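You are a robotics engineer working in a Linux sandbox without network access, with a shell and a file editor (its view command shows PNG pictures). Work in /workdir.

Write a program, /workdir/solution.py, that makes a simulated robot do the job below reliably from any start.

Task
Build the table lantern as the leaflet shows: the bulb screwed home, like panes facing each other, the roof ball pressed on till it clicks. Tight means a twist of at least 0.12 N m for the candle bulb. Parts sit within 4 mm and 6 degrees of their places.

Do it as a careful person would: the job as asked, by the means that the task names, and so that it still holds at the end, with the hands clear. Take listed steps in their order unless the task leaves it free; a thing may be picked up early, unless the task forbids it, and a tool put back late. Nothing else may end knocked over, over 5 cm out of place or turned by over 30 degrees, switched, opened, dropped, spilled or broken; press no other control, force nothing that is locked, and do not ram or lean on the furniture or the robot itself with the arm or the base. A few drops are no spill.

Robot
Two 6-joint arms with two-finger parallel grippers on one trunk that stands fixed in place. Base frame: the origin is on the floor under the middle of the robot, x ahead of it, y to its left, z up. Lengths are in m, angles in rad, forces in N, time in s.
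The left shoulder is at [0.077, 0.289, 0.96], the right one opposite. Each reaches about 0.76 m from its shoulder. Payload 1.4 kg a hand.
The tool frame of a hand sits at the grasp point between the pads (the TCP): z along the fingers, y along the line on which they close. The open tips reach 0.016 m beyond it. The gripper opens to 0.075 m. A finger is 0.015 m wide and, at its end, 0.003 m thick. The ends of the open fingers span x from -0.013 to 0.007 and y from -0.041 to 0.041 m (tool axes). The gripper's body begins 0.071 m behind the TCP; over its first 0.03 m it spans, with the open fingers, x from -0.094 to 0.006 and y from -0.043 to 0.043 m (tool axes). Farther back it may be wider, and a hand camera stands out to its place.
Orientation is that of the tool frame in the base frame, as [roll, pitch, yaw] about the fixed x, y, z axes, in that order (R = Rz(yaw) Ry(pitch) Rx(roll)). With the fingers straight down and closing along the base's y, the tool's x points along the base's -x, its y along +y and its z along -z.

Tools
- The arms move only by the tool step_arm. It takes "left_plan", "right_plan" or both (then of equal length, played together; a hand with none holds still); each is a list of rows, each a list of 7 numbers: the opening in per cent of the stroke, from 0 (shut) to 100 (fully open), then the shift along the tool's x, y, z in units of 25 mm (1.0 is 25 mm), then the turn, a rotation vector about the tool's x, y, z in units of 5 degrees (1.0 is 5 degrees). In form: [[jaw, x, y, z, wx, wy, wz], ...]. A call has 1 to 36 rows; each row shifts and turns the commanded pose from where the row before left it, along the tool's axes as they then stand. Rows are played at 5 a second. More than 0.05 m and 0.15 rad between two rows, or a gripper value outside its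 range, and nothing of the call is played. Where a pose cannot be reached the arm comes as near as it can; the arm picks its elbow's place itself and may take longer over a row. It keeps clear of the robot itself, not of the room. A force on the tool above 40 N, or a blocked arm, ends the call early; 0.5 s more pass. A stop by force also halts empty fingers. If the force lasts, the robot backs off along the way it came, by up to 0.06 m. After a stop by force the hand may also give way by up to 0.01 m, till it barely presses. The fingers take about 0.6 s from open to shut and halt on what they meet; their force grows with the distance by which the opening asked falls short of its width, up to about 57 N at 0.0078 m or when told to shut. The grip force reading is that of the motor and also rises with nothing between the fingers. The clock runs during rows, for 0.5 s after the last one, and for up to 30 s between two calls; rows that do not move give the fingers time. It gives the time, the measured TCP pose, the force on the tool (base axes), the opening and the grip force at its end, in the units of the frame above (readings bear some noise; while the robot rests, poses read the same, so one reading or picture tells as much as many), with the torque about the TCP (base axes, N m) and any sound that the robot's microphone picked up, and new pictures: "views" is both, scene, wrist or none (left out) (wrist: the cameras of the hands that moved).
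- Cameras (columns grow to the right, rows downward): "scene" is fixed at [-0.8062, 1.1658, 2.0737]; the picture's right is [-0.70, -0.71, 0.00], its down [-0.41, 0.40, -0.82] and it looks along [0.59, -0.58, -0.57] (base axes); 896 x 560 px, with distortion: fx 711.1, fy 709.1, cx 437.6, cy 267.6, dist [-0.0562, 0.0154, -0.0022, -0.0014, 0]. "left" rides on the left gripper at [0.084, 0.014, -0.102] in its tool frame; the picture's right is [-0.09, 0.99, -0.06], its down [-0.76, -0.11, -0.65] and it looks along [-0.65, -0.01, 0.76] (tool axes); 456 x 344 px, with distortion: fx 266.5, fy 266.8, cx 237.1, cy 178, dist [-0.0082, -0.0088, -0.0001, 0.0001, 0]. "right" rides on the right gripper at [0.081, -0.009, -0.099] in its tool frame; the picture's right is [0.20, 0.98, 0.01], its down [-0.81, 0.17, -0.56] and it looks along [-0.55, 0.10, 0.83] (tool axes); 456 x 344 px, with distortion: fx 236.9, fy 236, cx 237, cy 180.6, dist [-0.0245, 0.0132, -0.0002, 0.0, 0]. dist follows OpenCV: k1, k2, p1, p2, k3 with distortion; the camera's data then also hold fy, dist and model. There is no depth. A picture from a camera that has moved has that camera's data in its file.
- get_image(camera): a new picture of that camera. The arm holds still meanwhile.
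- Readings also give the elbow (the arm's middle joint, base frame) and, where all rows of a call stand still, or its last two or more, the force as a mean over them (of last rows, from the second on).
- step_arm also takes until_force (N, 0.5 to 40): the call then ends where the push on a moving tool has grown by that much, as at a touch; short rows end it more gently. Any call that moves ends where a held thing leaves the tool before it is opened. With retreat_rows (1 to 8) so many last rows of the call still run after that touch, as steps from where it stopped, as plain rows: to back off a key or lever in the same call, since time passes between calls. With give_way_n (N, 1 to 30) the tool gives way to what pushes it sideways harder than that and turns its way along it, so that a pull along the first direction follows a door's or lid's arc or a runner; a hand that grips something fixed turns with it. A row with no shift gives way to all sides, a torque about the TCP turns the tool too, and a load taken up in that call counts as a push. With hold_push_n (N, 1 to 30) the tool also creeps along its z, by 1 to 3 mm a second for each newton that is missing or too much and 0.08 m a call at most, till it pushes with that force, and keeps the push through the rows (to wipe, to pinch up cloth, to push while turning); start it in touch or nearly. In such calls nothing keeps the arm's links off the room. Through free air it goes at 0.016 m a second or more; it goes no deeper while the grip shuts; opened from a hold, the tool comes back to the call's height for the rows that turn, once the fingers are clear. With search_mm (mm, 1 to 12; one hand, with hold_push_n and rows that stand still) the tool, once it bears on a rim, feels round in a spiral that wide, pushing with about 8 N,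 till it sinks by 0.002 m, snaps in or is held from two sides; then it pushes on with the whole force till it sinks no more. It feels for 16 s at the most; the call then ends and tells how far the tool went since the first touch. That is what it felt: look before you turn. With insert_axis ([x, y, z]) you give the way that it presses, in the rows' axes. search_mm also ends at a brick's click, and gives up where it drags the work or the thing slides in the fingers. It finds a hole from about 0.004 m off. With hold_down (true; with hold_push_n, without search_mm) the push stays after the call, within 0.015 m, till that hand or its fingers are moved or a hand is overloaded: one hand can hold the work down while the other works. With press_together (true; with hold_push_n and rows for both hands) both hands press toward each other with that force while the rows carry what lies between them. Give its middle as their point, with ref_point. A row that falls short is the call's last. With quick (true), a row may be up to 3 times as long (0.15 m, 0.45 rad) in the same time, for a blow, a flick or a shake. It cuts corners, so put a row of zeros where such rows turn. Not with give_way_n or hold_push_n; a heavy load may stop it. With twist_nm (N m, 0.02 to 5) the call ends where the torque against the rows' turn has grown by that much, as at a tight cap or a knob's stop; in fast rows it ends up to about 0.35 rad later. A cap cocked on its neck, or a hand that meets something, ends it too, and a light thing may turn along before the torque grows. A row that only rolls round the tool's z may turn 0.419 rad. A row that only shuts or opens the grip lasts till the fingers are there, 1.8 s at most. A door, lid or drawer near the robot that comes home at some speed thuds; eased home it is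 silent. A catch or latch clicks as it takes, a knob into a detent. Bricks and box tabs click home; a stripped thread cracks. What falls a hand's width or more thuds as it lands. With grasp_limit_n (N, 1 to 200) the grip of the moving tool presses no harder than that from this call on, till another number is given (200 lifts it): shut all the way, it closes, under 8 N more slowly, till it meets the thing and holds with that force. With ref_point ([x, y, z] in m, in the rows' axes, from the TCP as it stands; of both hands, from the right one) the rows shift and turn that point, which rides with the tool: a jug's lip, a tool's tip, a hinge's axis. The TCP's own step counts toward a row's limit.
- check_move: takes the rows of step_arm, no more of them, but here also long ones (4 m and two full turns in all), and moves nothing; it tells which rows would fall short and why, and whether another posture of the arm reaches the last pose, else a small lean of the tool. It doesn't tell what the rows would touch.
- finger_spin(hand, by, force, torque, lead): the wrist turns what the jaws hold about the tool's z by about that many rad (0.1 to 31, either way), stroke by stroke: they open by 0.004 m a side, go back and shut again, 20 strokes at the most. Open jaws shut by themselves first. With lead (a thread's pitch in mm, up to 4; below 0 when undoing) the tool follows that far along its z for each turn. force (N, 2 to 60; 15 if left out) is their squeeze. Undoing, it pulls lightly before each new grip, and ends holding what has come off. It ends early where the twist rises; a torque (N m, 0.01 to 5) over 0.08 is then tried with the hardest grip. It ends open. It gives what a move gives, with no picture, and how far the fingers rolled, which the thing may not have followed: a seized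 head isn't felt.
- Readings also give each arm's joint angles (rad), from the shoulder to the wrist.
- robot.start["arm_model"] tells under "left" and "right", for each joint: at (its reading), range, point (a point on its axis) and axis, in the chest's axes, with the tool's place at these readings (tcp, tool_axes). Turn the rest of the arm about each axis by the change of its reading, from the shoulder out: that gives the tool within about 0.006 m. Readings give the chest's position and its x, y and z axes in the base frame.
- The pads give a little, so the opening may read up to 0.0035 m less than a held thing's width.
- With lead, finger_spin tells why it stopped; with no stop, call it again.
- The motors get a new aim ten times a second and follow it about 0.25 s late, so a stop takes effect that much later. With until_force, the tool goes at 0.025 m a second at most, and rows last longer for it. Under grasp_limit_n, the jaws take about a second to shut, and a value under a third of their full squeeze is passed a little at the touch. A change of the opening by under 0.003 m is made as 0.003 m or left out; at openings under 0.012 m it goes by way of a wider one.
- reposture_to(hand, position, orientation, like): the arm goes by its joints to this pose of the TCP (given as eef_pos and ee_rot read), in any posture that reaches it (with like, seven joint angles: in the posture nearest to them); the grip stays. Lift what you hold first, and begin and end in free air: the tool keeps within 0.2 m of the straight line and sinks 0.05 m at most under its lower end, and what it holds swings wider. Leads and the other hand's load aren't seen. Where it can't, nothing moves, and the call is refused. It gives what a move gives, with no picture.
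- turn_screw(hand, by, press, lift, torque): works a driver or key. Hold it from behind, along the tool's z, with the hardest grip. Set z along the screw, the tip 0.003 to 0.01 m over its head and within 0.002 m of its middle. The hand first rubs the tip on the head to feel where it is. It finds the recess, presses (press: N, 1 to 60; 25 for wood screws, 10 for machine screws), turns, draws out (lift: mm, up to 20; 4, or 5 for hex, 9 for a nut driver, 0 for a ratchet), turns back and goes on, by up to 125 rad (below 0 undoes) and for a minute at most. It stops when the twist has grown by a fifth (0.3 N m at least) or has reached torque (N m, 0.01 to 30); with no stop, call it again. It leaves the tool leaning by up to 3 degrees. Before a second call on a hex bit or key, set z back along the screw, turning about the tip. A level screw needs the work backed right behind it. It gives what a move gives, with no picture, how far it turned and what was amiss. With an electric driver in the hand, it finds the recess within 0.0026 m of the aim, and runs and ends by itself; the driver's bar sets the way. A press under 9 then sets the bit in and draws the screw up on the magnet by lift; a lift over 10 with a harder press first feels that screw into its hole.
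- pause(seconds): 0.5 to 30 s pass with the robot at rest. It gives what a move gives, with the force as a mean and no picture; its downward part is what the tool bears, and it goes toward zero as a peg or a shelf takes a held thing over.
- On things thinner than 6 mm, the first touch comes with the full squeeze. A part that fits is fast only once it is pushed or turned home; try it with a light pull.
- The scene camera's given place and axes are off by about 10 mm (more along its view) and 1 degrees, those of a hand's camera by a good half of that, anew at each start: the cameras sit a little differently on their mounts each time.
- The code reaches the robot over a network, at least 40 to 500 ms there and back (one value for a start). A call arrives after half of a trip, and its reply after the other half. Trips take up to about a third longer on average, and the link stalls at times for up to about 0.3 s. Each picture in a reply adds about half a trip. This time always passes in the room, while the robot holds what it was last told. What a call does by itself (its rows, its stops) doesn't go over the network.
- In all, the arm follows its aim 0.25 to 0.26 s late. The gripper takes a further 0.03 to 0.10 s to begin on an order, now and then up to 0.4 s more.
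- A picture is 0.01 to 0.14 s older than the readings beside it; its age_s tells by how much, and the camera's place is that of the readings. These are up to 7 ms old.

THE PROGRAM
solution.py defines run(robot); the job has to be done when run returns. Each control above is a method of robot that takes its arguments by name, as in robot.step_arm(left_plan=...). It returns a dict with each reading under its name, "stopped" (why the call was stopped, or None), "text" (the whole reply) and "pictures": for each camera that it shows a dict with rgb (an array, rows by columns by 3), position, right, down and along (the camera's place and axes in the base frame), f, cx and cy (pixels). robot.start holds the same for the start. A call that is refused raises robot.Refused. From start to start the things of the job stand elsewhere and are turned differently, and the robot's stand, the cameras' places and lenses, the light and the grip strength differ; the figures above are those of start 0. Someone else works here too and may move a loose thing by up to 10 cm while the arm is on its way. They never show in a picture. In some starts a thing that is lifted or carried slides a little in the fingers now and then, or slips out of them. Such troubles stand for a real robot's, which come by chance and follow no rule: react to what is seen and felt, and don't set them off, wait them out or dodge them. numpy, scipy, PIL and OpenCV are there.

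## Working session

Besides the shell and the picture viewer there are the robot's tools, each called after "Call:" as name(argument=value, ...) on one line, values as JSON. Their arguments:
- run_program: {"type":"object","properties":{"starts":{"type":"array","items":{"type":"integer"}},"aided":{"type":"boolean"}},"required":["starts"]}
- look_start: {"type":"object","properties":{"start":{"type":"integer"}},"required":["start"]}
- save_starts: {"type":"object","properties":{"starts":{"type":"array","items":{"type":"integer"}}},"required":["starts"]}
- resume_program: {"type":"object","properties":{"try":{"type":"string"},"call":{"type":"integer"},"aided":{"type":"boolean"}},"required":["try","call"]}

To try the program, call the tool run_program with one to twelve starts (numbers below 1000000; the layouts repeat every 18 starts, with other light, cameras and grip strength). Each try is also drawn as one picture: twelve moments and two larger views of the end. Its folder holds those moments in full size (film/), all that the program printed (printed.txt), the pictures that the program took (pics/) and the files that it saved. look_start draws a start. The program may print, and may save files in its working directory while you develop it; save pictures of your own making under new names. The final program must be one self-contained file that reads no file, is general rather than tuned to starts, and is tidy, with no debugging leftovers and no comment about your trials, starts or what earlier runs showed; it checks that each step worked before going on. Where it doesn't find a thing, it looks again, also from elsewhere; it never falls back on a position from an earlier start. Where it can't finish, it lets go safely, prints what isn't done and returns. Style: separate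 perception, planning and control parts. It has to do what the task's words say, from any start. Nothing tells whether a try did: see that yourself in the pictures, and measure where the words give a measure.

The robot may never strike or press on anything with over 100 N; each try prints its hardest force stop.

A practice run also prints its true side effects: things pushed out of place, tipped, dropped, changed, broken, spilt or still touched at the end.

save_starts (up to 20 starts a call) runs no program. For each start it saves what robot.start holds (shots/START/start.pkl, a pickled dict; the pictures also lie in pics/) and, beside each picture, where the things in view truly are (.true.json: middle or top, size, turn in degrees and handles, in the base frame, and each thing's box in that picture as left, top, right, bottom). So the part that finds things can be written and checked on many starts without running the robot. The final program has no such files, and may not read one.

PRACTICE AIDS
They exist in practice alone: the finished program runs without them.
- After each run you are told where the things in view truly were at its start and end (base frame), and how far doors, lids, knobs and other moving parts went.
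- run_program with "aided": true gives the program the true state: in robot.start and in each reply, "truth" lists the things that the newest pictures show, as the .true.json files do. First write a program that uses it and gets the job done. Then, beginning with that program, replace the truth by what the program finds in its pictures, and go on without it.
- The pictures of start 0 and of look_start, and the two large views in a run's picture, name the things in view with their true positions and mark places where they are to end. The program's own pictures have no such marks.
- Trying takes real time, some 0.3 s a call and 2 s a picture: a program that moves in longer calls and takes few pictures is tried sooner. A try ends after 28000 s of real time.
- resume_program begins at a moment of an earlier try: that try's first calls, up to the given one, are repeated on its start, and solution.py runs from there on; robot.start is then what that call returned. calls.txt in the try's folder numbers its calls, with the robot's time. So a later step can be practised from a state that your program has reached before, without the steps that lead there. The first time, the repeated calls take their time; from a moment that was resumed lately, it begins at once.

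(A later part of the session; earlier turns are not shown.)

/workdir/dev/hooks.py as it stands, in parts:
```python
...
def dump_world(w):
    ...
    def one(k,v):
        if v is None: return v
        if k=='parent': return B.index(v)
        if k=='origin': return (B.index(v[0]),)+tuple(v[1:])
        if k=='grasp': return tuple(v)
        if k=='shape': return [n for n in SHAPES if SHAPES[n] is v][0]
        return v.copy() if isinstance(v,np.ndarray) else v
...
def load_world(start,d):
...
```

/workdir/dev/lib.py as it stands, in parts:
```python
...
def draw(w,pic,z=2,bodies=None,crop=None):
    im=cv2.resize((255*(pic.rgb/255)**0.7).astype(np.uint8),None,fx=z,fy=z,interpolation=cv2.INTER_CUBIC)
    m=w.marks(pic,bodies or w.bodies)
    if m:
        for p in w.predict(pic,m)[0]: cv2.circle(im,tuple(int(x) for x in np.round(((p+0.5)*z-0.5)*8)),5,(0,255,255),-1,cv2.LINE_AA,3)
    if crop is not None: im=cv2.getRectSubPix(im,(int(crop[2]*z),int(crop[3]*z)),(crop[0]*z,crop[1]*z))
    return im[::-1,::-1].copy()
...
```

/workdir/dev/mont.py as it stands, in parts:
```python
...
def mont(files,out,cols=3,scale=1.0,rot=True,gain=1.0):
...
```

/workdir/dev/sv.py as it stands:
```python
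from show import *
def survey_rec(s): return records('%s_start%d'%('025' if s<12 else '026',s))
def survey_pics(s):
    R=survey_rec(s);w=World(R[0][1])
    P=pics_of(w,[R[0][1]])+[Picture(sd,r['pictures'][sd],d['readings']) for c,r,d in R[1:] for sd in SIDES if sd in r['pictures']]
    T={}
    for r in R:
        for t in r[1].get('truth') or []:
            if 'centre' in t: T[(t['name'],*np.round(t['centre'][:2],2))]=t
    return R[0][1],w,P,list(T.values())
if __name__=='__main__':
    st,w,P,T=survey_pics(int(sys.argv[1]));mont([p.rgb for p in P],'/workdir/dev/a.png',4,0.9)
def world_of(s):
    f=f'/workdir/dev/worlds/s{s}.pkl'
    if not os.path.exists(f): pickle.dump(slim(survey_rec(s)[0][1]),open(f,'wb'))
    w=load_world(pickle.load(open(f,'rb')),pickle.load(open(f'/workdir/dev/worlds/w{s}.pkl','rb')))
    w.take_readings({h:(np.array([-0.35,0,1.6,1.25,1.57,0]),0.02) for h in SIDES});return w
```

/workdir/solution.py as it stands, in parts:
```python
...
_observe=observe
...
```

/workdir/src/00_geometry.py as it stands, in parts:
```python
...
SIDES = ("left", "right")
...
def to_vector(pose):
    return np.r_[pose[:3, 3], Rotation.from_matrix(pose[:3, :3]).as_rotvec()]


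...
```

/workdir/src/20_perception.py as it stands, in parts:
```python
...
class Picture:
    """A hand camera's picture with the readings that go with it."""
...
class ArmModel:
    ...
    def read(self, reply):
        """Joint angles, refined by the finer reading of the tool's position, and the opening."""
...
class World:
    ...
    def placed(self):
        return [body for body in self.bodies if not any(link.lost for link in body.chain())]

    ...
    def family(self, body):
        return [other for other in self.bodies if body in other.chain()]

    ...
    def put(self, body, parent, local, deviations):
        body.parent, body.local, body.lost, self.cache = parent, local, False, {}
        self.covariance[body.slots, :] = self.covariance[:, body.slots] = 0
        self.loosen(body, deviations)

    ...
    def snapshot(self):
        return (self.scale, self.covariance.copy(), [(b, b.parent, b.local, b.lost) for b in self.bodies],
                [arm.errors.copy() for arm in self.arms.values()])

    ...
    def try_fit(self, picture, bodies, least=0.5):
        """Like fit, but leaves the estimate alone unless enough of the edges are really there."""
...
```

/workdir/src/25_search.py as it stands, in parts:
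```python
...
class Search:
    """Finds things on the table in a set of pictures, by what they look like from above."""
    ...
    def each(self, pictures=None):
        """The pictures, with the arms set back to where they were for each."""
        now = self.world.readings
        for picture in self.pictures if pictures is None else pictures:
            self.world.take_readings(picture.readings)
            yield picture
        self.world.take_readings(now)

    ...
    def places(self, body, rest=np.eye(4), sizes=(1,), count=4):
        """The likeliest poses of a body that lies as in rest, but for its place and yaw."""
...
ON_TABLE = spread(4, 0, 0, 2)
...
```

```bash
cd /workdir && cat src/50_job.py; cat dev/build.py dev/hooks.py dev/spy.py dev/show.py dev/lib.py dev/log.sh
```

```text
# ==================================================================================================
# The job
# ==================================================================================================

class Job:
    """The leaflet's steps. Each begins from the present state, so it can be taken up again."""

    ATTEMPTS = 7

    def __init__(self, robot):
        self.robot, self.world = robot, World(robot.start)
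        self.drive = Drive(robot, self.world)
        self.lookout = Lookout(self.drive)
        self.handling = Handling(self.lookout)
        self.attempt = 0
        lay_out_kit(self.world)

    def steps(self):
        yield "finding the kit", self.lookout.survey
        yield "setting the plinth within reach", self.set_plinth
        yield "screwing the bulb home", self.fit_bulb
        for number in range(1, 5):
            yield "post %d" % number, self.fit_post
        for colour, number in itertools.product(("amber", "green"), (1, 2)):
            yield "%s pane %d" % (colour, number), functools.partial(self.fit_next, "pane", colour)
        yield "the top frame", functools.partial(self.fit_next, "frame")
        yield "the roof", functools.partial(self.fit_next, "roof")
        yield "pressing the roof ball on", self.fit_ball

    def run(self):
        steps = list(self.steps())
        while steps and self.persist(*steps[0]):
            steps.pop(0)
        self.persist("clearing the hands", self.clear_hands)
        print("Not done: " + ", ".join(name for name, _ in steps) if steps else "The lantern is built.")

    def persist(self, name, step):
        for self.attempt in range(self.ATTEMPTS):
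            try:
                step()
                return True
            except (Setback, self.robot.Refused) as setback:
                print("%s: %s" % (name, setback))
        return False

    def take_stock(self):
        """Makes sure of what the hands hold, and finds what has gone missing."""
        for body in filter(None, map(self.world.held_by, SIDES)):
            self.handling.feel_hold(body)
        for body in sorted(self.world.bodies, key=lambda body: len(body.chain())):
            if body.lost:
                self.lookout.find(body)
            if body.kind == "post" and not body.seated:
                turn_to_grooves(self.world, body)

    def bring(self, body, goals, press=False):
        """Moves a part to one of the goal seats, putting it down on the way where it needs a new grasp."""
        for _ in range(8):
            if body.kind == "ball" and body.parent is self.world.table:
                self.lookout.find(body, roughly_known=True)
            plan = plan_transfer(self.world, body, goals, self.attempt / 2)
            if not self.world.holder(body):
                self.handling.pick(body, plan.side, plan.grasp)
                continue
            arrived = any(plan.seat is goal for goal in goals)
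            self.handling.place(body, plan.seat, self.attempt)
            pressed = press and arrived and lean_of(self.drive.tool(plan.side)) > np.pi - STEEP
            if pressed:
                self.drive.push(plan.side, self.handling.PRESS)
            if self.handling.release(body, plan.seat) and arrived:
                body.fast = pressed
                return plan.seat
            if arrived or body.lost:
                break
        raise Setback("the %s does not sit where it should" % body.kind)

    def set_plinth(self):
        """Sets the plinth where both arms can work on the whole lantern, clearing that place first."""
        world, plinth, frame = self.world, self.world.one("plinth"), self.world.one("frame")
        self.take_stock()
        site, in_the_way = plan_site(world)
        for body in set(filter(None, map(world.held_by, SIDES))) - {plinth} or in_the_way:
            on_plinth = [Seat(plinth, pose, 0, 0) for pose in QUARTER_TURNS @ shift(z=PLINTH_TOP)]
            self.bring(body, spare_places(world, body, site) or on_plinth * (body is frame))
        if norm((world.pose(plinth) - site)[:2, 3]) > 0.02 or world.holder(plinth) or abs(wrap(yaw_of(world.pose(plinth)) - yaw_of(site), QUARTER)) > 0.2:
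            self.bring(plinth, table_seats(world, plinth, [site], [0]))
        if frame.parent is plinth:
            self.bring(frame, spare_places(world, frame))
        ball = world.one("ball")
        if not stays_in_reach(world, ball, [ball.local])[0]:
            seats = spare_places(world, ball)
            seats = list(itertools.compress(seats, stays_in_reach(world, ball, [seat.local for seat in seats])))
            if np.isfinite(cheapest(plan_transfers(world, ball, seats)).cost):
                self.bring(ball, seats)

    def fit_next(self, kind, colour=None):
        """Sets the next part of a kind in its seat."""
        self.take_stock()
        bodies = [body for body in self.world.all(kind) if body.colour == colour and not body.seated]
        bodies = [body for body in bodies if "rack" not in body.parent.kind] or bodies
        body, favourite = next_part(self.world, bodies) if len(bodies) > 1 else (bodies[0], None)
        goals = [seat._replace(cost=float(favourite is not None and not np.allclose(seat.local, favourite.local)))
                 for seat in final_seats(self.world, body)]
        seat = self.bring(body, goals, press=kind == "post")
        if kind not in ROUND_KINDS:
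            self.world.put(body, seat.parent, seat.local, spread(0.6, 0.3, 0.3, 0.7))
        body.seated = True

    def fit_bulb(self):
        bulb = self.world.one("bulb")
        self.take_stock()
        if not bulb.seated:
            self.fit_next("bulb")
        self.handling.screw_home(bulb)

    def fit_post(self):
        self.take_stock()
        if all(post.seated == post.fast for post in self.world.all("post")):
            self.fit_next("post")
        for post in self.world.all("post"):
            if post.seated and not post.fast:
                self.handling.press_home(post)
                post.fast = True

    def fit_ball(self):
        ball, clicks = self.world.one("ball"), self.drive.clicks
        self.take_stock()
        if not ball.seated:
            self.fit_next("ball")
        self.handling.press_home(ball)
        if self.drive.clicks == clicks:
            raise Setback("the ball did not click")

    def clear_hands(self):
        """Puts down whatever is still held and parks both arms."""
        for body in filter(None, map(self.world.held_by, SIDES)):
            self.handling.feel_hold(body)
            self.bring(body, rests_for(self.world, body) + [body.origin])
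        for side in SIDES:
            self.drive.park(side)


def run(robot):
    Job(robot).run()
"""python dev/build.py            -> final solution.py
   python dev/build.py dev [last=N] [ck.pkl ...] -> with logging hooks"""
import sys,glob,base64,zlib,pickle
s=''.join(open(f).read() for f in sorted(glob.glob('/workdir/src/*.py')))
if len(sys.argv)>1:
    ck=[];last=None;extra=''
    for a in sys.argv[2:]:
        if a.startswith('last='): last=int(a[5:]);continue
        if a.endswith('.py'): extra+=open(a).read();continue
        b=open(a,'rb').read();ck.append(base64.b64encode(zlib.compress(b)).decode());print(a,'resume at call',pickle.loads(b)['call'])
    s+=open('/workdir/dev/hooks.py').read()+'\nCK=%r\nLAST=%r\n'%(ck,last)+open('/workdir/dev/spy.py').read()+extra
compile(s,'solution.py','exec');open('/workdir/solution.py','w').write(s);print(len(s.splitlines()),'lines')


# ---- DEV HOOKS
import pickle,time,base64,zlib,traceback,json
np.set_printoptions(precision=2,suppress=True,linewidth=190)
REC=[];CALLS=[0];T00=time.time()
def say(*a):
    with open('log.txt','a') as f: print('[%d]'%CALLS[0],*a,file=f)
def dump_world(w):
    B=w.bodies
    def one(k,v):
        if v is None: return v
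        if k=='parent': return B.index(v)
        if k=='origin': return (B.index(v[0]),)+tuple(v[1:])
        if k=='grasp': return tuple(v)
        if k=='shape': return [n for n in SHAPES if SHAPES[n] is v][0]
        return v.copy() if isinstance(v,np.ndarray) else v
    return dict(scale=w.scale,cov=w.covariance.copy(),ground=w.ground,readings=w.readings,
        bodies=[{k:one(k,v) for k,v in b.__dict__.items()} for b in B],
        arms={s:dict(errors=a.errors.copy(),joints=a.joints,levers=a.levers,width=a.width) for s,a in w.arms.items()})
def load_world(start,d):
    w=World(start);n=len(w.bodies)
    w.bodies+=[Body(b['kind'],None,None,None) for b in d['bodies'][n:]]
    for b,e in zip(w.bodies,d['bodies']):
        b.__dict__.update(e);b.parent=None if e['parent'] is None else w.bodies[e['parent']];b.shape=SHAPES[e.get('shape',b.kind)]
        if b.origin: b.origin=Seat(w.bodies[b.origin[0]],*b.origin[1:])
        if b.grasp: b.grasp=Grasp(*b.grasp)
    w.scale,w.covariance,w.ground,w.readings,w.cache=d['scale'],d['cov'].astype(float),d['ground'],d['readings'],{}
    for s,a in w.arms.items(): a.__dict__.update({k:np.copy(v) if k!='width' else v for k,v in d['arms'][s].items()})
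    return w
def slim(start,truth=False):
    s={k:v for k,v in start.items() if k!='pictures' and (truth or k!='truth')}
    s['pictures']={c:{k:v for k,v in p.items() if k!='rgb'} for c,p in start['pictures'].items()};return s
class Spy:
    def __init__(s,robot): s._r=robot;s.start=robot.start;s.Refused=robot.Refused;s.world=None;s.truth=None
    def __getattr__(s,name):
        def f(**k):
            try: r=getattr(s._r,name)(**k)
            except s.Refused as e: say('REFUSED',e);raise
            CALLS[0]+=1
            side=k.get('hand') or k.get('camera') or ('left' if 'left_plan' in k else 'right')
            if name not in('check_move','get_image'):
                extra=[l for l in r['text'].split('\n') if l and not l.startswith(('left_','right_','chest','t:','truth')) and 'allow a turn' not in l]
                say('   .',side[0],len(k.get(side+'_plan',[])),{a:(np.round(b,2).tolist() if not isinstance(b,(str,bool)) else b) for a,b in k.items() if 'plan' not in a and a!='hand'} or '','t%.0f'%r['t'],np.round(np.array(r[side+'_eef_pos'])*1e3,1),r[side+'_ft_force'],r[side+'_wrist_torque'],'w%.1f'%(r[side+'_gripper_width']*1e3),r[side+'_grip_force'],*['!!'+e for e in extra])
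                with open('moves.pkl','ab') as o: pickle.dump((CALLS[0],name,k,{a:b for a,b in r.items() if a not in('pictures','truth')},dict(s.drive.aims)),o)
            if r.get('pictures'):
                d=dump_world(s.world);d['cov']=d['cov'].astype(np.float32);s.truth=r.get('truth')
                with open('rec.pkl','ab') as o: pickle.dump((CALLS[0],slim(r,True),d),o)
            return r
        return f
def vec(p): return np.round(to_vector(p)/np.repeat([MM,DEG],3),1)
def tl(T): return round((np.pi-lean_of(T))/DEG)
NAMES={'plinth':'lantern plinth','post':'grooved post','pane':'lantern pane','frame':'top frame','roof':'copper roof','ball':'roof ball','bulb':'candle bulb'}
def after(cls,name,note,before=None):
    old=getattr(cls,name)
    def new(self,*a,**k):
        if before: before(self,*a,**k)
        r=old(self,*a,**k)
        if note: note(self,r,*a,**k)
        return r
    setattr(cls,name,new)
def truth_of(robot,w,b):
    T=[t for t in robot.truth or [] if t['name']==NAMES.get(b.kind) and 'centre' in t]
    c=apply(w.pose(b),[(np.concatenate(b.shape.corners).max(0)+np.concatenate(b.shape.corners).min(0))/2*w.scale])[0]
    if not T: return ''
    t=min(T,key=lambda t:norm(t['centre']-c));return 'TRUTH %s est-true %s yaw %s tilt %s'%(t['centre'],np.round((c-t['centre'])*1e3),t.get('yaw'),t.get('tilt'))
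_observe=observe
def observe(w,p,focus=()):
    old={b:b.local for b in focus};m=_observe(w,p,focus)
    say('look',p.side[0],'scen %.2f/%d'%pooled([v for b,v in m.items() if b not in focus]),*['%s %.2f/%d d%s'%(b.kind,*m[b],vec(w.metric(invert(old[b])@b.local) if b.parent.in_kit else invert(old[b])@b.local)) for b in focus],*['LOST:'+b.kind for b in w.bodies if b.lost and len(w.ground)]);return m
_choose=Search.choose
def choose(self,body,poses,*a,**k):
    self.notes=[];r=_choose(self,body,poses,*a,**k)
    if 'rack' not in body.parent.kind or body.origin: say('choose',body.kind,*self.notes,'->',round(r,1),vec(self.world.pose(body)))
    return r
Search.choose=choose
after(Search,'fit',lambda s,r,*a,**k:s.__dict__.setdefault('notes',[]).append('%.2f'%r[0]))
after(Handling,'reach_around',lambda s,r,b,side,g,*a:say('grasp err',vec(invert(pose_to_grasp(s.world,b)@g.pose)@s.drive.tool(side)),truth_of(s.drive.robot,s.world,b)),
      lambda s,b,side,g,*a:say('REACH',b.kind,side,'cost %.1f'%g.cost,vec(g.pose),'tilt',tl(s.world.pose(b)@g.pose),'w %.1f'%(g.width*1e3)))
after(Handling,'check_hold',lambda s,r,b,*a:say('in hand',vec(b.local@b.grasp.pose)))
after(Handling,'place',lambda s,r,b,seat,*a:say('lowered',vec(invert(s.world.pose_on(*seat[:2]))@s.world.pose(b))),lambda s,b,seat,*a:say('PLACE',b.kind,'on',seat.parent.kind,vec(s.world.pose_on(*seat[:2]))))
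after(Handling,'thread',lambda s,r,b,at,*a:say('threaded',vec(invert(at(0))@s.world.pose(b))))
after(Handling,'sits',lambda s,r,b,seat,*a:say('SITS',b.kind,r,vec(invert(s.world.pose_on(*seat[:2]))@s.world.pose(b)),truth_of(s.drive.robot,s.world,b)))
after(Lookout,'survey',lambda s,r:say('scale %.3f'%(s.world.scale*1e3),*[a.errors[0]/DEG for a in s.world.arms.values()],[p.colour for p in s.world.all('pane')]))
_sb=Setback.__init__
def sb(self,*a): say('SETBACK',*a);_sb(self,*a)
Setback.__init__=sb
def checkpoint(job,name,step):
    d=job.drive;names=[n for n,_ in Job.steps(job)]+[name];i=names.index(name)
    pickle.dump(dict(call=CALLS[0],t=d.reply['t'],step=i,start=job.first,world=dump_world(job.world),drive={k:v for k,v in d.__dict__.items() if k not in('robot','world','reply')}),open('ck%d.pkl'%i,'wb'));say('STEP',i,name,'cpu %.0f'%time.process_time())
after(Job,'persist',None,checkpoint)
def run(robot):
    spy=Spy(robot);c=None
    if CK and robot.start['t']>0:
        c=min([pickle.loads(zlib.decompress(base64.b64decode(k))) for k in CK],key=lambda c:abs(c['t']-robot.start['t']));spy.start=c['start'];CALLS[0]=c['call']
    job=Job(spy);job.first=slim(spy.start)
    steps=list(job.steps())
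    if c:
        job.world.__dict__.update(load_world(c['start'],c['world']).__dict__);job.drive.__dict__.update(c['drive']);job.drive.reply=robot.start
    job.steps=lambda:steps[c['step'] if c else 0:LAST]
    spy.world=job.world;spy.drive=job.drive
    with open('rec.pkl','wb') as o: pickle.dump((CALLS[0],job.first,dump_world(job.world)),o)
    try: job.run()
    except Exception: say(traceback.format_exc());print('CRASH')
"""python dev/show.py run cols scale call[:cx,cy,w,h]...  (world after the picture)"""
from lib import *
exec(open('/workdir/dev/hooks.py').read())
def records(run):
    R=[]
    with open(glob.glob(f'/workdir/runs/{run}*')[0]+'/rec.pkl' if not os.path.exists(f'/workdir/runs/{run}') else f'/workdir/runs/{run}/rec.pkl','rb') as f:
        while True:
            try: R.append(pickle.load(f))
            except Exception: return R
def at(R,call):
    i=[r[0] for r in R].index(call,1);w=load_world(R[0][1],R[i][2]);s=[s for s in SIDES if s in R[i][1]['pictures']][0]
    return w,Picture(s,R[i][1]['pictures'][s],w.readings),R[i][1]
if __name__=='__main__':
    R=records(sys.argv[1]);ims=[]
    for a in sys.argv[4:]:
        c,*rest=a.split(':');raw=c[-1]=='r';w,p,r=at(R,int(c.rstrip('r')))
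        crop=[float(x) for x in rest[0].split(',')] if rest else None
        if crop: crop=[456-crop[0],344-crop[1],crop[2],crop[2]*344/456]
        ims.append(draw(w,p,912/crop[2] if crop else 2,bodies=[w.table] if raw else None,crop=crop))
    mont(ims,'/workdir/dev/a.png',int(sys.argv[2]),float(sys.argv[3]),rot=False)
import glob,sys,os,pickle,time
os.environ.setdefault('OPENBLAS_NUM_THREADS','1')
sys.path.insert(0,'/workdir/dev')
for f in sorted(glob.glob('/workdir/src/*.py')): exec(compile(open(f).read(),f,'exec'))
from mont import mont
np.set_printoptions(precision=2,suppress=True,linewidth=170)
def draw(w,pic,z=2,bodies=None,crop=None):
    im=cv2.resize((255*(pic.rgb/255)**0.7).astype(np.uint8),None,fx=z,fy=z,interpolation=cv2.INTER_CUBIC)
    m=w.marks(pic,bodies or w.bodies)
    if m:
        for p in w.predict(pic,m)[0]: cv2.circle(im,tuple(int(x) for x in np.round(((p+0.5)*z-0.5)*8)),5,(0,255,255),-1,cv2.LINE_AA,3)
    if crop is not None: im=cv2.getRectSubPix(im,(int(crop[2]*z),int(crop[3]*z)),(crop[0]*z,crop[1]*z))
    return im[::-1,::-1].copy()
def pics_of(w,replies):
    return [Picture(s,r['pictures'][s],{h:a.read(r) for h,a in w.arms.items()}) for r in replies for s in SIDES if s in r.get('pictures',{})]
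#!/bin/sh
# last run's log
cut -c1-${W:-200} $(ls -d /workdir/runs/* | tail -1)/log.txt
```

```bash
cd /workdir && ls runs/027_start2 runs/027_start2/pics | head -60; grep -v '   \.' runs/027_start2/log.txt | cut -c1-220 | head -70
```

```text
runs/027_start2:
calls.txt
ck0.pkl
ck14.pkl
film
film.png
log.txt
moves.pkl
pics
printed.txt
rec.pkl
solution.py

runs/027_start2/pics:
000_left.json
000_left.png
000_right.json
000_right.png
000_scene.json
000_scene.png
006_left.json
006_left.png
008_left.json
008_left.png
011_left.json
011_left.png
014_left.json
014_left.png
016_left.json
016_left.png
021_right.json
021_right.png
023_right.json
023_right.png
026_right.json
026_right.png
029_right.json
029_right.png
031_right.json
031_right.png
036_left.json
036_left.png
038_left.json
038_left.png
041_left.json
041_left.png
044_left.json
044_left.png
046_left.json
046_left.png
051_right.json
051_right.png
053_right.json
053_right.png
056_right.json
056_right.png
058_right.json
058_right.png
061_right.json
061_right.png
[0] STEP 0 finding the kit cpu 0
[4] look l scen 0.00/0
[6] look l scen 0.00/0
[8] look l scen 0.00/0
[10] look l scen 0.00/0
[12] look l scen 0.00/0
[15] look r scen 0.00/0
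[17] look r scen 0.00/0
[19] look r scen 0.00/0
[21] look r scen 0.00/0
[23] look r scen 0.00/0
[24] choose frame 0.99 -> 48.0 [357.  -78.8 738.1  -0.    0.   84.2]
[24] choose plinth 0.96 -> 221.1 [571.7 -80.3 734.5   0.    0.1  46.5]
[24] choose roof 0.89 -> 172.6 [ 351.7 -276.6  735.2    0.     0.1   78.1]
[24] choose post rack 0.81 0.65 0.27 0.25 -> 270.4 [497.   73.7 735.7  -0.    0.1  -8.2]
[24] choose pane rack 0.55 0.53 0.24 -> 0 [  0.    0.  736.7   0.    0.1  -0. ]
[26] look l scen 0.86/300
[28] look l scen 0.92/632
[30] look l scen 0.92/441
[32] look l scen 0.84/253
[34] look l scen 0.85/358
[37] look r scen 0.92/352
[39] look r scen 0.93/412
[41] look r scen 0.94/441
[43] look r scen 0.90/347
[45] look r scen 0.96/277
[46] choose pane rack 0.51 0.55 -> 0 [  0.    0.  739.8  -0.    0.2   0. ]
[46] SETBACK not all of the kit was found
[48] look l scen 0.84/444
[50] look l scen 0.92/412
[52] look l scen 0.88/394
[54] look l scen 0.88/150
[56] look l scen 0.65/14
[59] look r scen 0.95/321
[61] look r scen 0.88/505
[63] look r scen 0.94/459
[65] look r scen 0.92/252
[67] look r scen 0.79/66
[68] choose pane rack 0.51 0.55 -> 0 [  0.    0.  739.3  -0.1   0.3   0. ]
[70] look l scen 0.86/305
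[72] look l scen 0.90/639
[74] look l scen 0.91/444
[76] look l scen 0.83/252
[78] look l scen 0.84/370
[81] look r scen 0.93/355
[83] look r scen 0.95/407
[85] look r scen 0.94/431
[87] look r scen 0.90/347
[89] look r scen 0.97/284
[90] choose pane rack 0.50 0.52 -> 0 [  0.    0.  739.8  -0.1   0.3   0. ]
[90] SETBACK not all of the kit was found
[92] look l scen 0.85/445
[94] look l scen 0.92/412
[96] look l scen 0.89/393
[98] look l scen 0.87/152
[100] look l scen 0.71/13
[103] look r scen 0.95/320
[105] look r scen 0.88/502
[107] look r scen 0.93/455
[109] look r scen 0.91/252
[111] look r scen 0.74/67
[112] choose pane rack 0.51 0.54 0.22 -> 0 [  0.    0.  739.7  -0.1   0.4   0. ]
[114] look l scen 0.85/307
[116] look l scen 0.89/639
[118] look l scen 0.90/433
[120] look l scen 0.85/262
[122] look l scen 0.85/368
[125] look r scen 0.93/353
[127] look r scen 0.93/405
[129] look r scen 0.95/434
```

```bash
cd /workdir && grep -v '   \.' runs/027_start13/log.txt | cut -c1-220 | head -50; cat dev/mont.py dev/t10.py dev/dry.py; head -5 runs/027_start13/calls.txt
```

```text
[0] STEP 0 finding the kit cpu 0
[3] look l scen 0.00/0
[5] look l scen 0.00/0
[7] look l scen 0.00/0
[9] look l scen 0.00/0
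[11] look l scen 0.00/0
[14] look r scen 0.00/0
[16] look r scen 0.00/0
[18] look r scen 0.00/0
[20] look r scen 0.00/0
[22] look r scen 0.00/0
[23] choose frame 0.81 -> 34.4 [307.  -69.3 743.4   0.    0.   78.7]
[23] choose plinth 0.83 -> 184.9 [498.3 -48.2 742.4   0.1   0.1  77.7]
[23] choose roof 0.87 -> 165.8 [ 280.  -243.2  742.9    0.1    0.1   70.3]
[23] choose post rack 0.80 0.59 0.24 0.24 -> 349.6 [438.1  80.1 742.8   0.    0.1  -9.9]
[23] choose pane rack 0.50 0.50 -> 0 [  0.   -0.  743.7   0.    0.1  -0. ]
[25] look l scen 0.84/384
[27] look l scen 0.83/715
[29] look l scen 0.88/400
[31] look l scen 0.82/275
[33] look l scen 0.80/318
[36] look r scen 0.94/470
[38] look r scen 0.95/498
[40] look r scen 0.96/404
[42] look r scen 0.87/356
[44] look r scen 0.94/336
[45] choose pane rack 0.46 0.50 -> 0 [  0.   -0.  745.8   0.    0.2   0. ]
[45] SETBACK not all of the kit was found
[47] look l scen 0.82/561
[49] look l scen 0.82/523
[51] look l scen 0.86/464
[53] look l scen 0.85/213
[55] look l scen 0.00/0
[58] look r scen 0.96/388
[60] look r scen 0.92/625
[62] look r scen 0.94/535
[64] look r scen 0.95/307
[66] look r scen 0.95/60
[67] choose pane rack 0.47 0.51 -> 0 [  0.   -0.  746.3   0.    0.3   0. ]
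[69] look l scen 0.85/388
[71] look l scen 0.86/710
[73] look l scen 0.88/394
[75] look l scen 0.81/275
[77] look l scen 0.80/312
[80] look r scen 0.94/470
[82] look r scen 0.96/501
[84] look r scen 0.97/396
[86] look r scen 0.86/359
[88] look r scen 0.93/327
[89] choose pane rack 0.46 0.53 -> 0 [  0.   -0.  746.9   0.    0.4   0. ]
import sys
from PIL import Image, ImageDraw
def mont(files,out,cols=3,scale=1.0,rot=True,gain=1.0):
    ims=[]
    for f in files:
        im=Image.open(f).convert('RGB') if isinstance(f,str) else Image.fromarray(f)
        if rot and im.width<500: im=im.rotate(180)
        if gain!=1: im=im.point(lambda v:int(255*(v/255)**(1/gain)))
        im=im.resize((int(im.width*scale),int(im.height*scale)),Image.BICUBIC)
        if isinstance(f,str): ImageDraw.Draw(im).text((3,3),f.split('/')[-1],fill=(255,255,0))
        ims.append(im)
    w=max(i.width for i in ims);h=max(i.height for i in ims)
    M=Image.new('RGB',(w*cols,h*((len(ims)+cols-1)//cols)))
    for i,im in enumerate(ims): M.paste(im,(i%cols*w,i//cols*h))
    M.save(out)
if __name__=='__main__':
    mont(sys.argv[3:],'dev/a.png',int(sys.argv[1]),float(sys.argv[2]),gain=1.4)
from sv import *
LOG=[]
_fit=Search.fit
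def fit(self,bodies,*a):
    m=_fit(self,bodies,*a);LOG.append('%s %.2f/%d'%(bodies[0].kind[:2],*m));return m
Search.fit=fit
def L(): 
    s=' '.join(LOG);LOG.clear();return s
for s in map(int,sys.argv[1:]):
    st,w,P,T=survey_pics(s);t0=time.time();P=[P[i] for i in (2,3,9,10,8,15,13,6,4,11,5,12,7,14,0,1)]
    S=Search(w,P)
    for p in S.each(): w.try_fit(p,w.arms[p.side].fingers)
    lay_out_kit(w);ok=find_large_things(S);l=L();refine_kit(S);b=LOG[-1];L()
    ball=w.one('ball');tb=[t for t in T if t['name']=='roof ball'][0];S.choose(ball,S.ball_places(ball),np.array([0.2*MM,2*MM,2*MM,12*DEG,0,0]),0.3,6);L()
    print(s,ok,'%.0fs'%(time.time()-t0),l,b,[round(yaw_of(b.local)/QUARTER)%4 for b in w.all('post')],vec(w.one('frame').local))
    pickle.dump(dump_world(w),open(f'/workdir/dev/worlds/w{s}.pkl','wb'))
"""offline dry run of the whole job on saved worlds: python dry.py [j4=deg] layouts..."""
from sv import *
import traceback
class Mock:
    class Refused(Exception): pass
    def __init__(s,w,start):
        s.start=start;s.k={h:w.arms[h].kinematics for h in SIDES};s.q={h:w.arms[h].joints.copy() for h in SIDES}
        s.T={h:s.k[h].forward(s.q[h]) for h in SIDES};s.w={h:0.004 for h in SIDES};s.t=0;s.expect=0.032;s.tw=0;s.calls=0
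    def step_arm(s,**k):
        s.calls+=1
        for h in SIDES:
            for row in k.get(h+'_plan',[]):
                v=np.array(row[1:])*np.repeat([.025,5*DEG],3);assert norm(v[:3])<=.05 and norm(v[3:])<=.15,row
                s.T[h]=s.T[h]@from_vector(v);s.w[h]=row[0]*.00075 or s.expect;s.t+=.2
                a=s.k[h].inverse(s.T[h]);s.q[h]=np.clip(s.q[h],a-Drive.LAG,a+Drive.LAG)
        s.t+=1;s.tw+='twist_nm' in k
        r=dict(stopped='torque' if 'twist_nm' in k and s.tw>5 else None,text='click',t=s.t)
        if r['stopped']: s.T={h:s.k[h].forward(s.q[h]) if h+'_plan' in k else s.T[h] for h in SIDES}
        for h in SIDES: r.update({h+'_joint angles':np.insert(s.q[h],2,0),h+'_eef_pos':s.k[h].forward(s.q[h])[:3,3],h+'_gripper_width':s.w[h],h+'_ft_force':[0,0,30],h+'_wrist_torque':[0,0,0]})
        return r
OUT=[]
def tl(T): return round((np.pi-lean_of(T))/DEG)
def look(self,side,*f,**k): self.picture=None;M.t+=1;M.calls+=1;return []
Lookout.look=look;Lookout.survey=lambda s:None;Drive.bias=lambda s,side,j,push=0:s.drift[side]
def locate(*a): return True
def find(self,b,roughly_known=False): OUT.append('views%d'%len(self.close_ups(b,0.015,0.17)))
Lookout.find=find
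_grip=Handling.grip
def grip(self,b,side,g,*a):
    M.expect=g.width-MM;OUT.append('%s%s%d'%(b.kind[:2],side[0].upper(),tl(self.world.pose(b)@g.pose)));return _grip(self,b,side,g,*a)
Handling.grip=grip
def sits(self,b,seat,eyes):
    self.world.put(b,seat.parent,seat.local,np.zeros(6));OUT[-1]+='>'+seat.parent.kind[:2];return True
Handling.sits=sits
_watch=Handling.watch
def watch(self,*a):
    r=_watch(self,*a)
    OUT[-1]+='(%d)'%(100*norm(self.lookout.eye(a[0])-a[2][:3,3])) if r else '(BLIND)';return r
Handling.watch=watch
_route=Space.route
def route(self,a,b):
    try: return _route(self,a,b)
    except Setback: print('  gaps',self.gaps(np.array([a,b]))*1e3,vec(self.arm.kinematics.forward(b)) if np.isfinite(b).all() else None,b);raise
Space.route=route
Job.ATTEMPTS=3
if os.environ.get('V'):
    _pv=plan_view
    def plan_view(w,side,pts,*a):
        T=_pv(w,side,pts,*a);e=(T@w.arms[side].camera.local)[:3,3]-pts.mean(0);o=w.pose(w.arms[other_side(side)].camera)[:3,3]-pts.mean(0)
        print(side,vec(T)[:3],tl(T),'dist %.2f elev %.0f az %.0f other az %.0f'%(norm(e),np.arcsin(unit(e)[2])/DEG,np.arctan2(e[1],e[0])/DEG,np.arctan2(o[1],o[0])/DEG),pts.mean(0),Space(w,side).gaps(w.arms[side].kinematics.inverse(T)[None])*1e3);return T
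    import lib;lib.plan_view=plan_view
j4=None
for a in sys.argv[1:]:
    if '=' in a: j4=float(a[3:]);continue
    s=int(a);w=world_of(s);st=pickle.load(open(f'/workdir/dev/worlds/s{s}.pkl','rb'));t0=time.time()
    for b in w.bodies:
        b.depth=19 if b.parent and 'rack' in b.parent.kind else 0
    if j4 is not None:
        for arm in w.arms.values(): arm.errors[0][3]=j4*DEG
    w.note_ground(w.one('ball'));M=Mock(w,st);job=Job(M);job.world.__dict__.update(w.__dict__);job.drive.aims={h:w.arms[h].joints for h in SIDES}
    OUT.clear()
    try: job.run()
    except Exception: traceback.print_exc()
    print(s,'%.0fs sim %d calls %d'%(time.time()-t0,M.t,M.calls),*OUT,flush=True)
1 4.5 s step_arm
2 12.1 s step_arm
3 12.3 s get_image
4 17.0 s step_arm
5 17.2 s get_image
```

```bash
cd /workdir && cat > dev/show.py <<'EOF'
"""python dev/show.py run cols scale call[r|b][:cx,cy,w]...  (world after the picture; b = before; r = raw)"""
from lib import *
from PIL import Image
exec(open('/workdir/dev/hooks.py').read())
class Rec(list): pass
def records(run):
    R=Rec();R.dir=f'/workdir/runs/{run}' if os.path.exists(f'/workdir/runs/{run}') else glob.glob(f'/workdir/runs/{run}*')[0]
    with open(R.dir+'/rec.pkl','rb') as f:
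        while True:
            try: R.append(pickle.load(f))
            except Exception: break
    F=sorted((f for f in glob.glob(R.dir+'/pics/*.png') if not os.path.basename(f).startswith('000_')),key=lambda f:int(os.path.basename(f).split('_')[0]))
    R.files=[None]+F[-(len(R)-1):];return R
def at(R,call):
    i=[r[0] for r in R].index(call,1);w=load_world(R[0][1],R[i][2]);s=[s for s in SIDES if s in R[i][1]['pictures']][0]
    assert s in R.files[i]
    return w,Picture(s,dict(R[i][1]['pictures'][s],rgb=np.array(Image.open(R.files[i]).convert('RGB'))),w.readings),R[i][1]
def after_at(R,call):
    w,p,r=at(R,call)
    if os.path.exists(R.dir+'/aft.pkl'):
        with open(R.dir+'/aft.pkl','rb') as f:
            while True:
                try: c,d=pickle.load(f)
                except Exception: break
                if c==call: d['cov']=np.zeros_like(w.covariance);return load_world(R[0][1],d),p,r
    return w,p,r
if __name__=='__main__':
    R=records(sys.argv[1]);ims=[]
    for a in sys.argv[4:]:
        c,*rest=a.split(':');raw=c[-1]=='r';w,p,r=(at if c[-1]=='b' else after_at)(R,int(c.rstrip('rb')))
        crop=[float(x) for x in rest[0].split(',')] if rest else None
        if crop: crop=[456-crop[0],344-crop[1],crop[2],crop[2]*344/456]
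        im=draw(w,p,912/crop[2] if crop else 2,bodies=[w.table] if raw else w.placed(),crop=crop)
        cv2.putText(im,c+' '+p.side,(5,25),0,0.9,(255,255,0),2);ims.append(im)
    mont(ims,'/workdir/dev/a.png',int(sys.argv[2]),float(sys.argv[3]),rot=False)
EOF
python - <<'EOF'
import re
p='/workdir/dev/spy.py';s=open(p).read()
s=s.replace("""m=_observe(w,p,focus)
""","""m=_observe(w,p,focus)
    with open('aft.pkl','ab') as o: pickle.dump((CALLS[0],dict(dump_world(w),cov=None)),o)
""")
open(p,'w').write(s)
EOF
cat > dev/u1.py <<'EOF'
from show import *
R=records(sys.argv[1]);calls=[r[0] for r in R[1:11]]
w=at(R,R[11][0])[0];P=[at(R,c)[1] for c in calls]
S=Search(w,P);b=w.one('pane rack');poses=S.places(b)
before=w.snapshot()
for pose in poses[:2]:
    print(to_vector(pose)*[1e3,1e3,1e3,57.3,57.3,57.3])
print([t for t in R[1][1]['truth']+R[7][1]['truth'] if 'pane' in t['name'] or 'rack' in t['name']])
w.put(b,b.parent,poses[0],ON_TABLE)
ims=[]
for p in S.each():
    m=w.try_fit(p,w.family(b),0.4);print([(k.kind,round(v[0],2),int(v[1])) for k,v in m.items()])
for p in S.each(): ims.append(draw(w,p,2,w.placed()))
mont(ims[5:9],'/workdir/dev/a.png',2,1,rot=False)
EOF
cd dev && python u1.py 027_start2
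```

```text
[ 507.  -303.     0.     0.     0.   171.1]
[ 477.  -300.     0.     0.     0.   171.1]
[{'name': 'lantern pane', 'centre': [0.575, -0.303, 0.796], 'size': [0.092, 0.003, 0.116], 'yaw': -97.0, 'tilt': 3, 'foot_top_z': [0.738, 0.854]}, {'name': 'lantern pane', 'centre': [0.498, -0.294, 0.796], 'size': [0.092, 0.003, 0.116], 'yaw': -97.0, 'tilt': 3, 'foot_top_z': [0.738, 0.854]}, {'name': 'lantern pane', 'centre': [0.539, -0.299, 0.796], 'size': [0.092, 0.003, 0.116], 'yaw': -97.0, 'tilt': 3, 'foot_top_z': [0.738, 0.854]}, {'name': 'lantern pane', 'centre': [0.45, -0.288, 0.796], 'size': [0.092, 0.003, 0.116], 'yaw': -97.0, 'tilt': 3, 'foot_top_z': [0.738, 0.854]}, {'name': 'lantern pane', 'centre': [0.575, -0.303, 0.796], 'size': [0.092, 0.003, 0.116], 'yaw': -97.0, 'tilt': 3, 'foot_top_z': [0.738, 0.854]}, {'name': 'lantern pane', 'centre': [0.498, -0.294, 0.796], 'size': [0.092, 0.003, 0.116], 'yaw': -97.0, 'tilt': 3, 'foot_top_z': [0.738, 0.854]}, {'name': 'lantern pane', 'centre': [0.539, -0.299, 0.796], 'size': [0.092, 0.003, 0.116], 'yaw': -97.0, 'tilt': 3, 'foot_top_z': [0.738, 0.854]}, {'name': 'lantern pane', 'centre': [0.45, -0.288, 0.796], 'size': [0.092, 0.003, 0.116], 'yaw': -97.0, 'tilt': 3, 'foot_top_z': [0.738, 0.854]}]
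[('pane rack', np.float64(0.91), 23), ('pane', np.float64(0.66), 7), ('pane', np.float64(0.74), 29), ('pane', np.float64(0.56), 35)]
[('pane rack', np.float64(0.95), 38), ('pane', np.float64(0.75), 30), ('pane', np.float64(0.63), 26), ('pane', np.float64(0.55), 24), ('pane', np.float64(0.53), 18)]
[('pane rack', np.float64(0.94), 34), ('pane', np.float64(0.72), 31), ('pane', np.float64(0.64), 32), ('pane', np.float64(0.55), 34), ('pane', np.float64(0.5), 42)]
[]
[]
[('pane rack', np.float64(0.87), 15), ('pane', np.float64(1.0), 7), ('pane', np.float64(0.63), 12), ('pane', np.float64(0.54), 21), ('pane', np.float64(0.54), 27)]
[('pane rack', np.float64(0.96), 48), ('pane', np.float64(0.62), 44), ('pane', np.float64(0.78), 47), ('pane', np.float64(0.63), 50), ('pane', np.float64(0.37), 53)]
[('pane rack', np.float64(0.86), 41), ('pane', np.float64(0.33), 31), ('pane', np.float64(0.45), 34), ('pane', np.float64(0.34), 37), ('pane', np.float64(0.46), 50)]
[('pane rack', np.float64(0.34), 34), ('pane', np.float64(0.04), 68), ('pane', np.float64(0.46), 63), ('pane', np.float64(0.38), 58), ('pane', np.float64(0.19), 53)]
[('pane rack', np.float64(0.59), 40), ('pane', np.float64(0.41), 48), ('pane', np.float64(0.77), 44), ('pane', np.float64(0.79), 42), ('pane', np.float64(0.34), 32)]
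```

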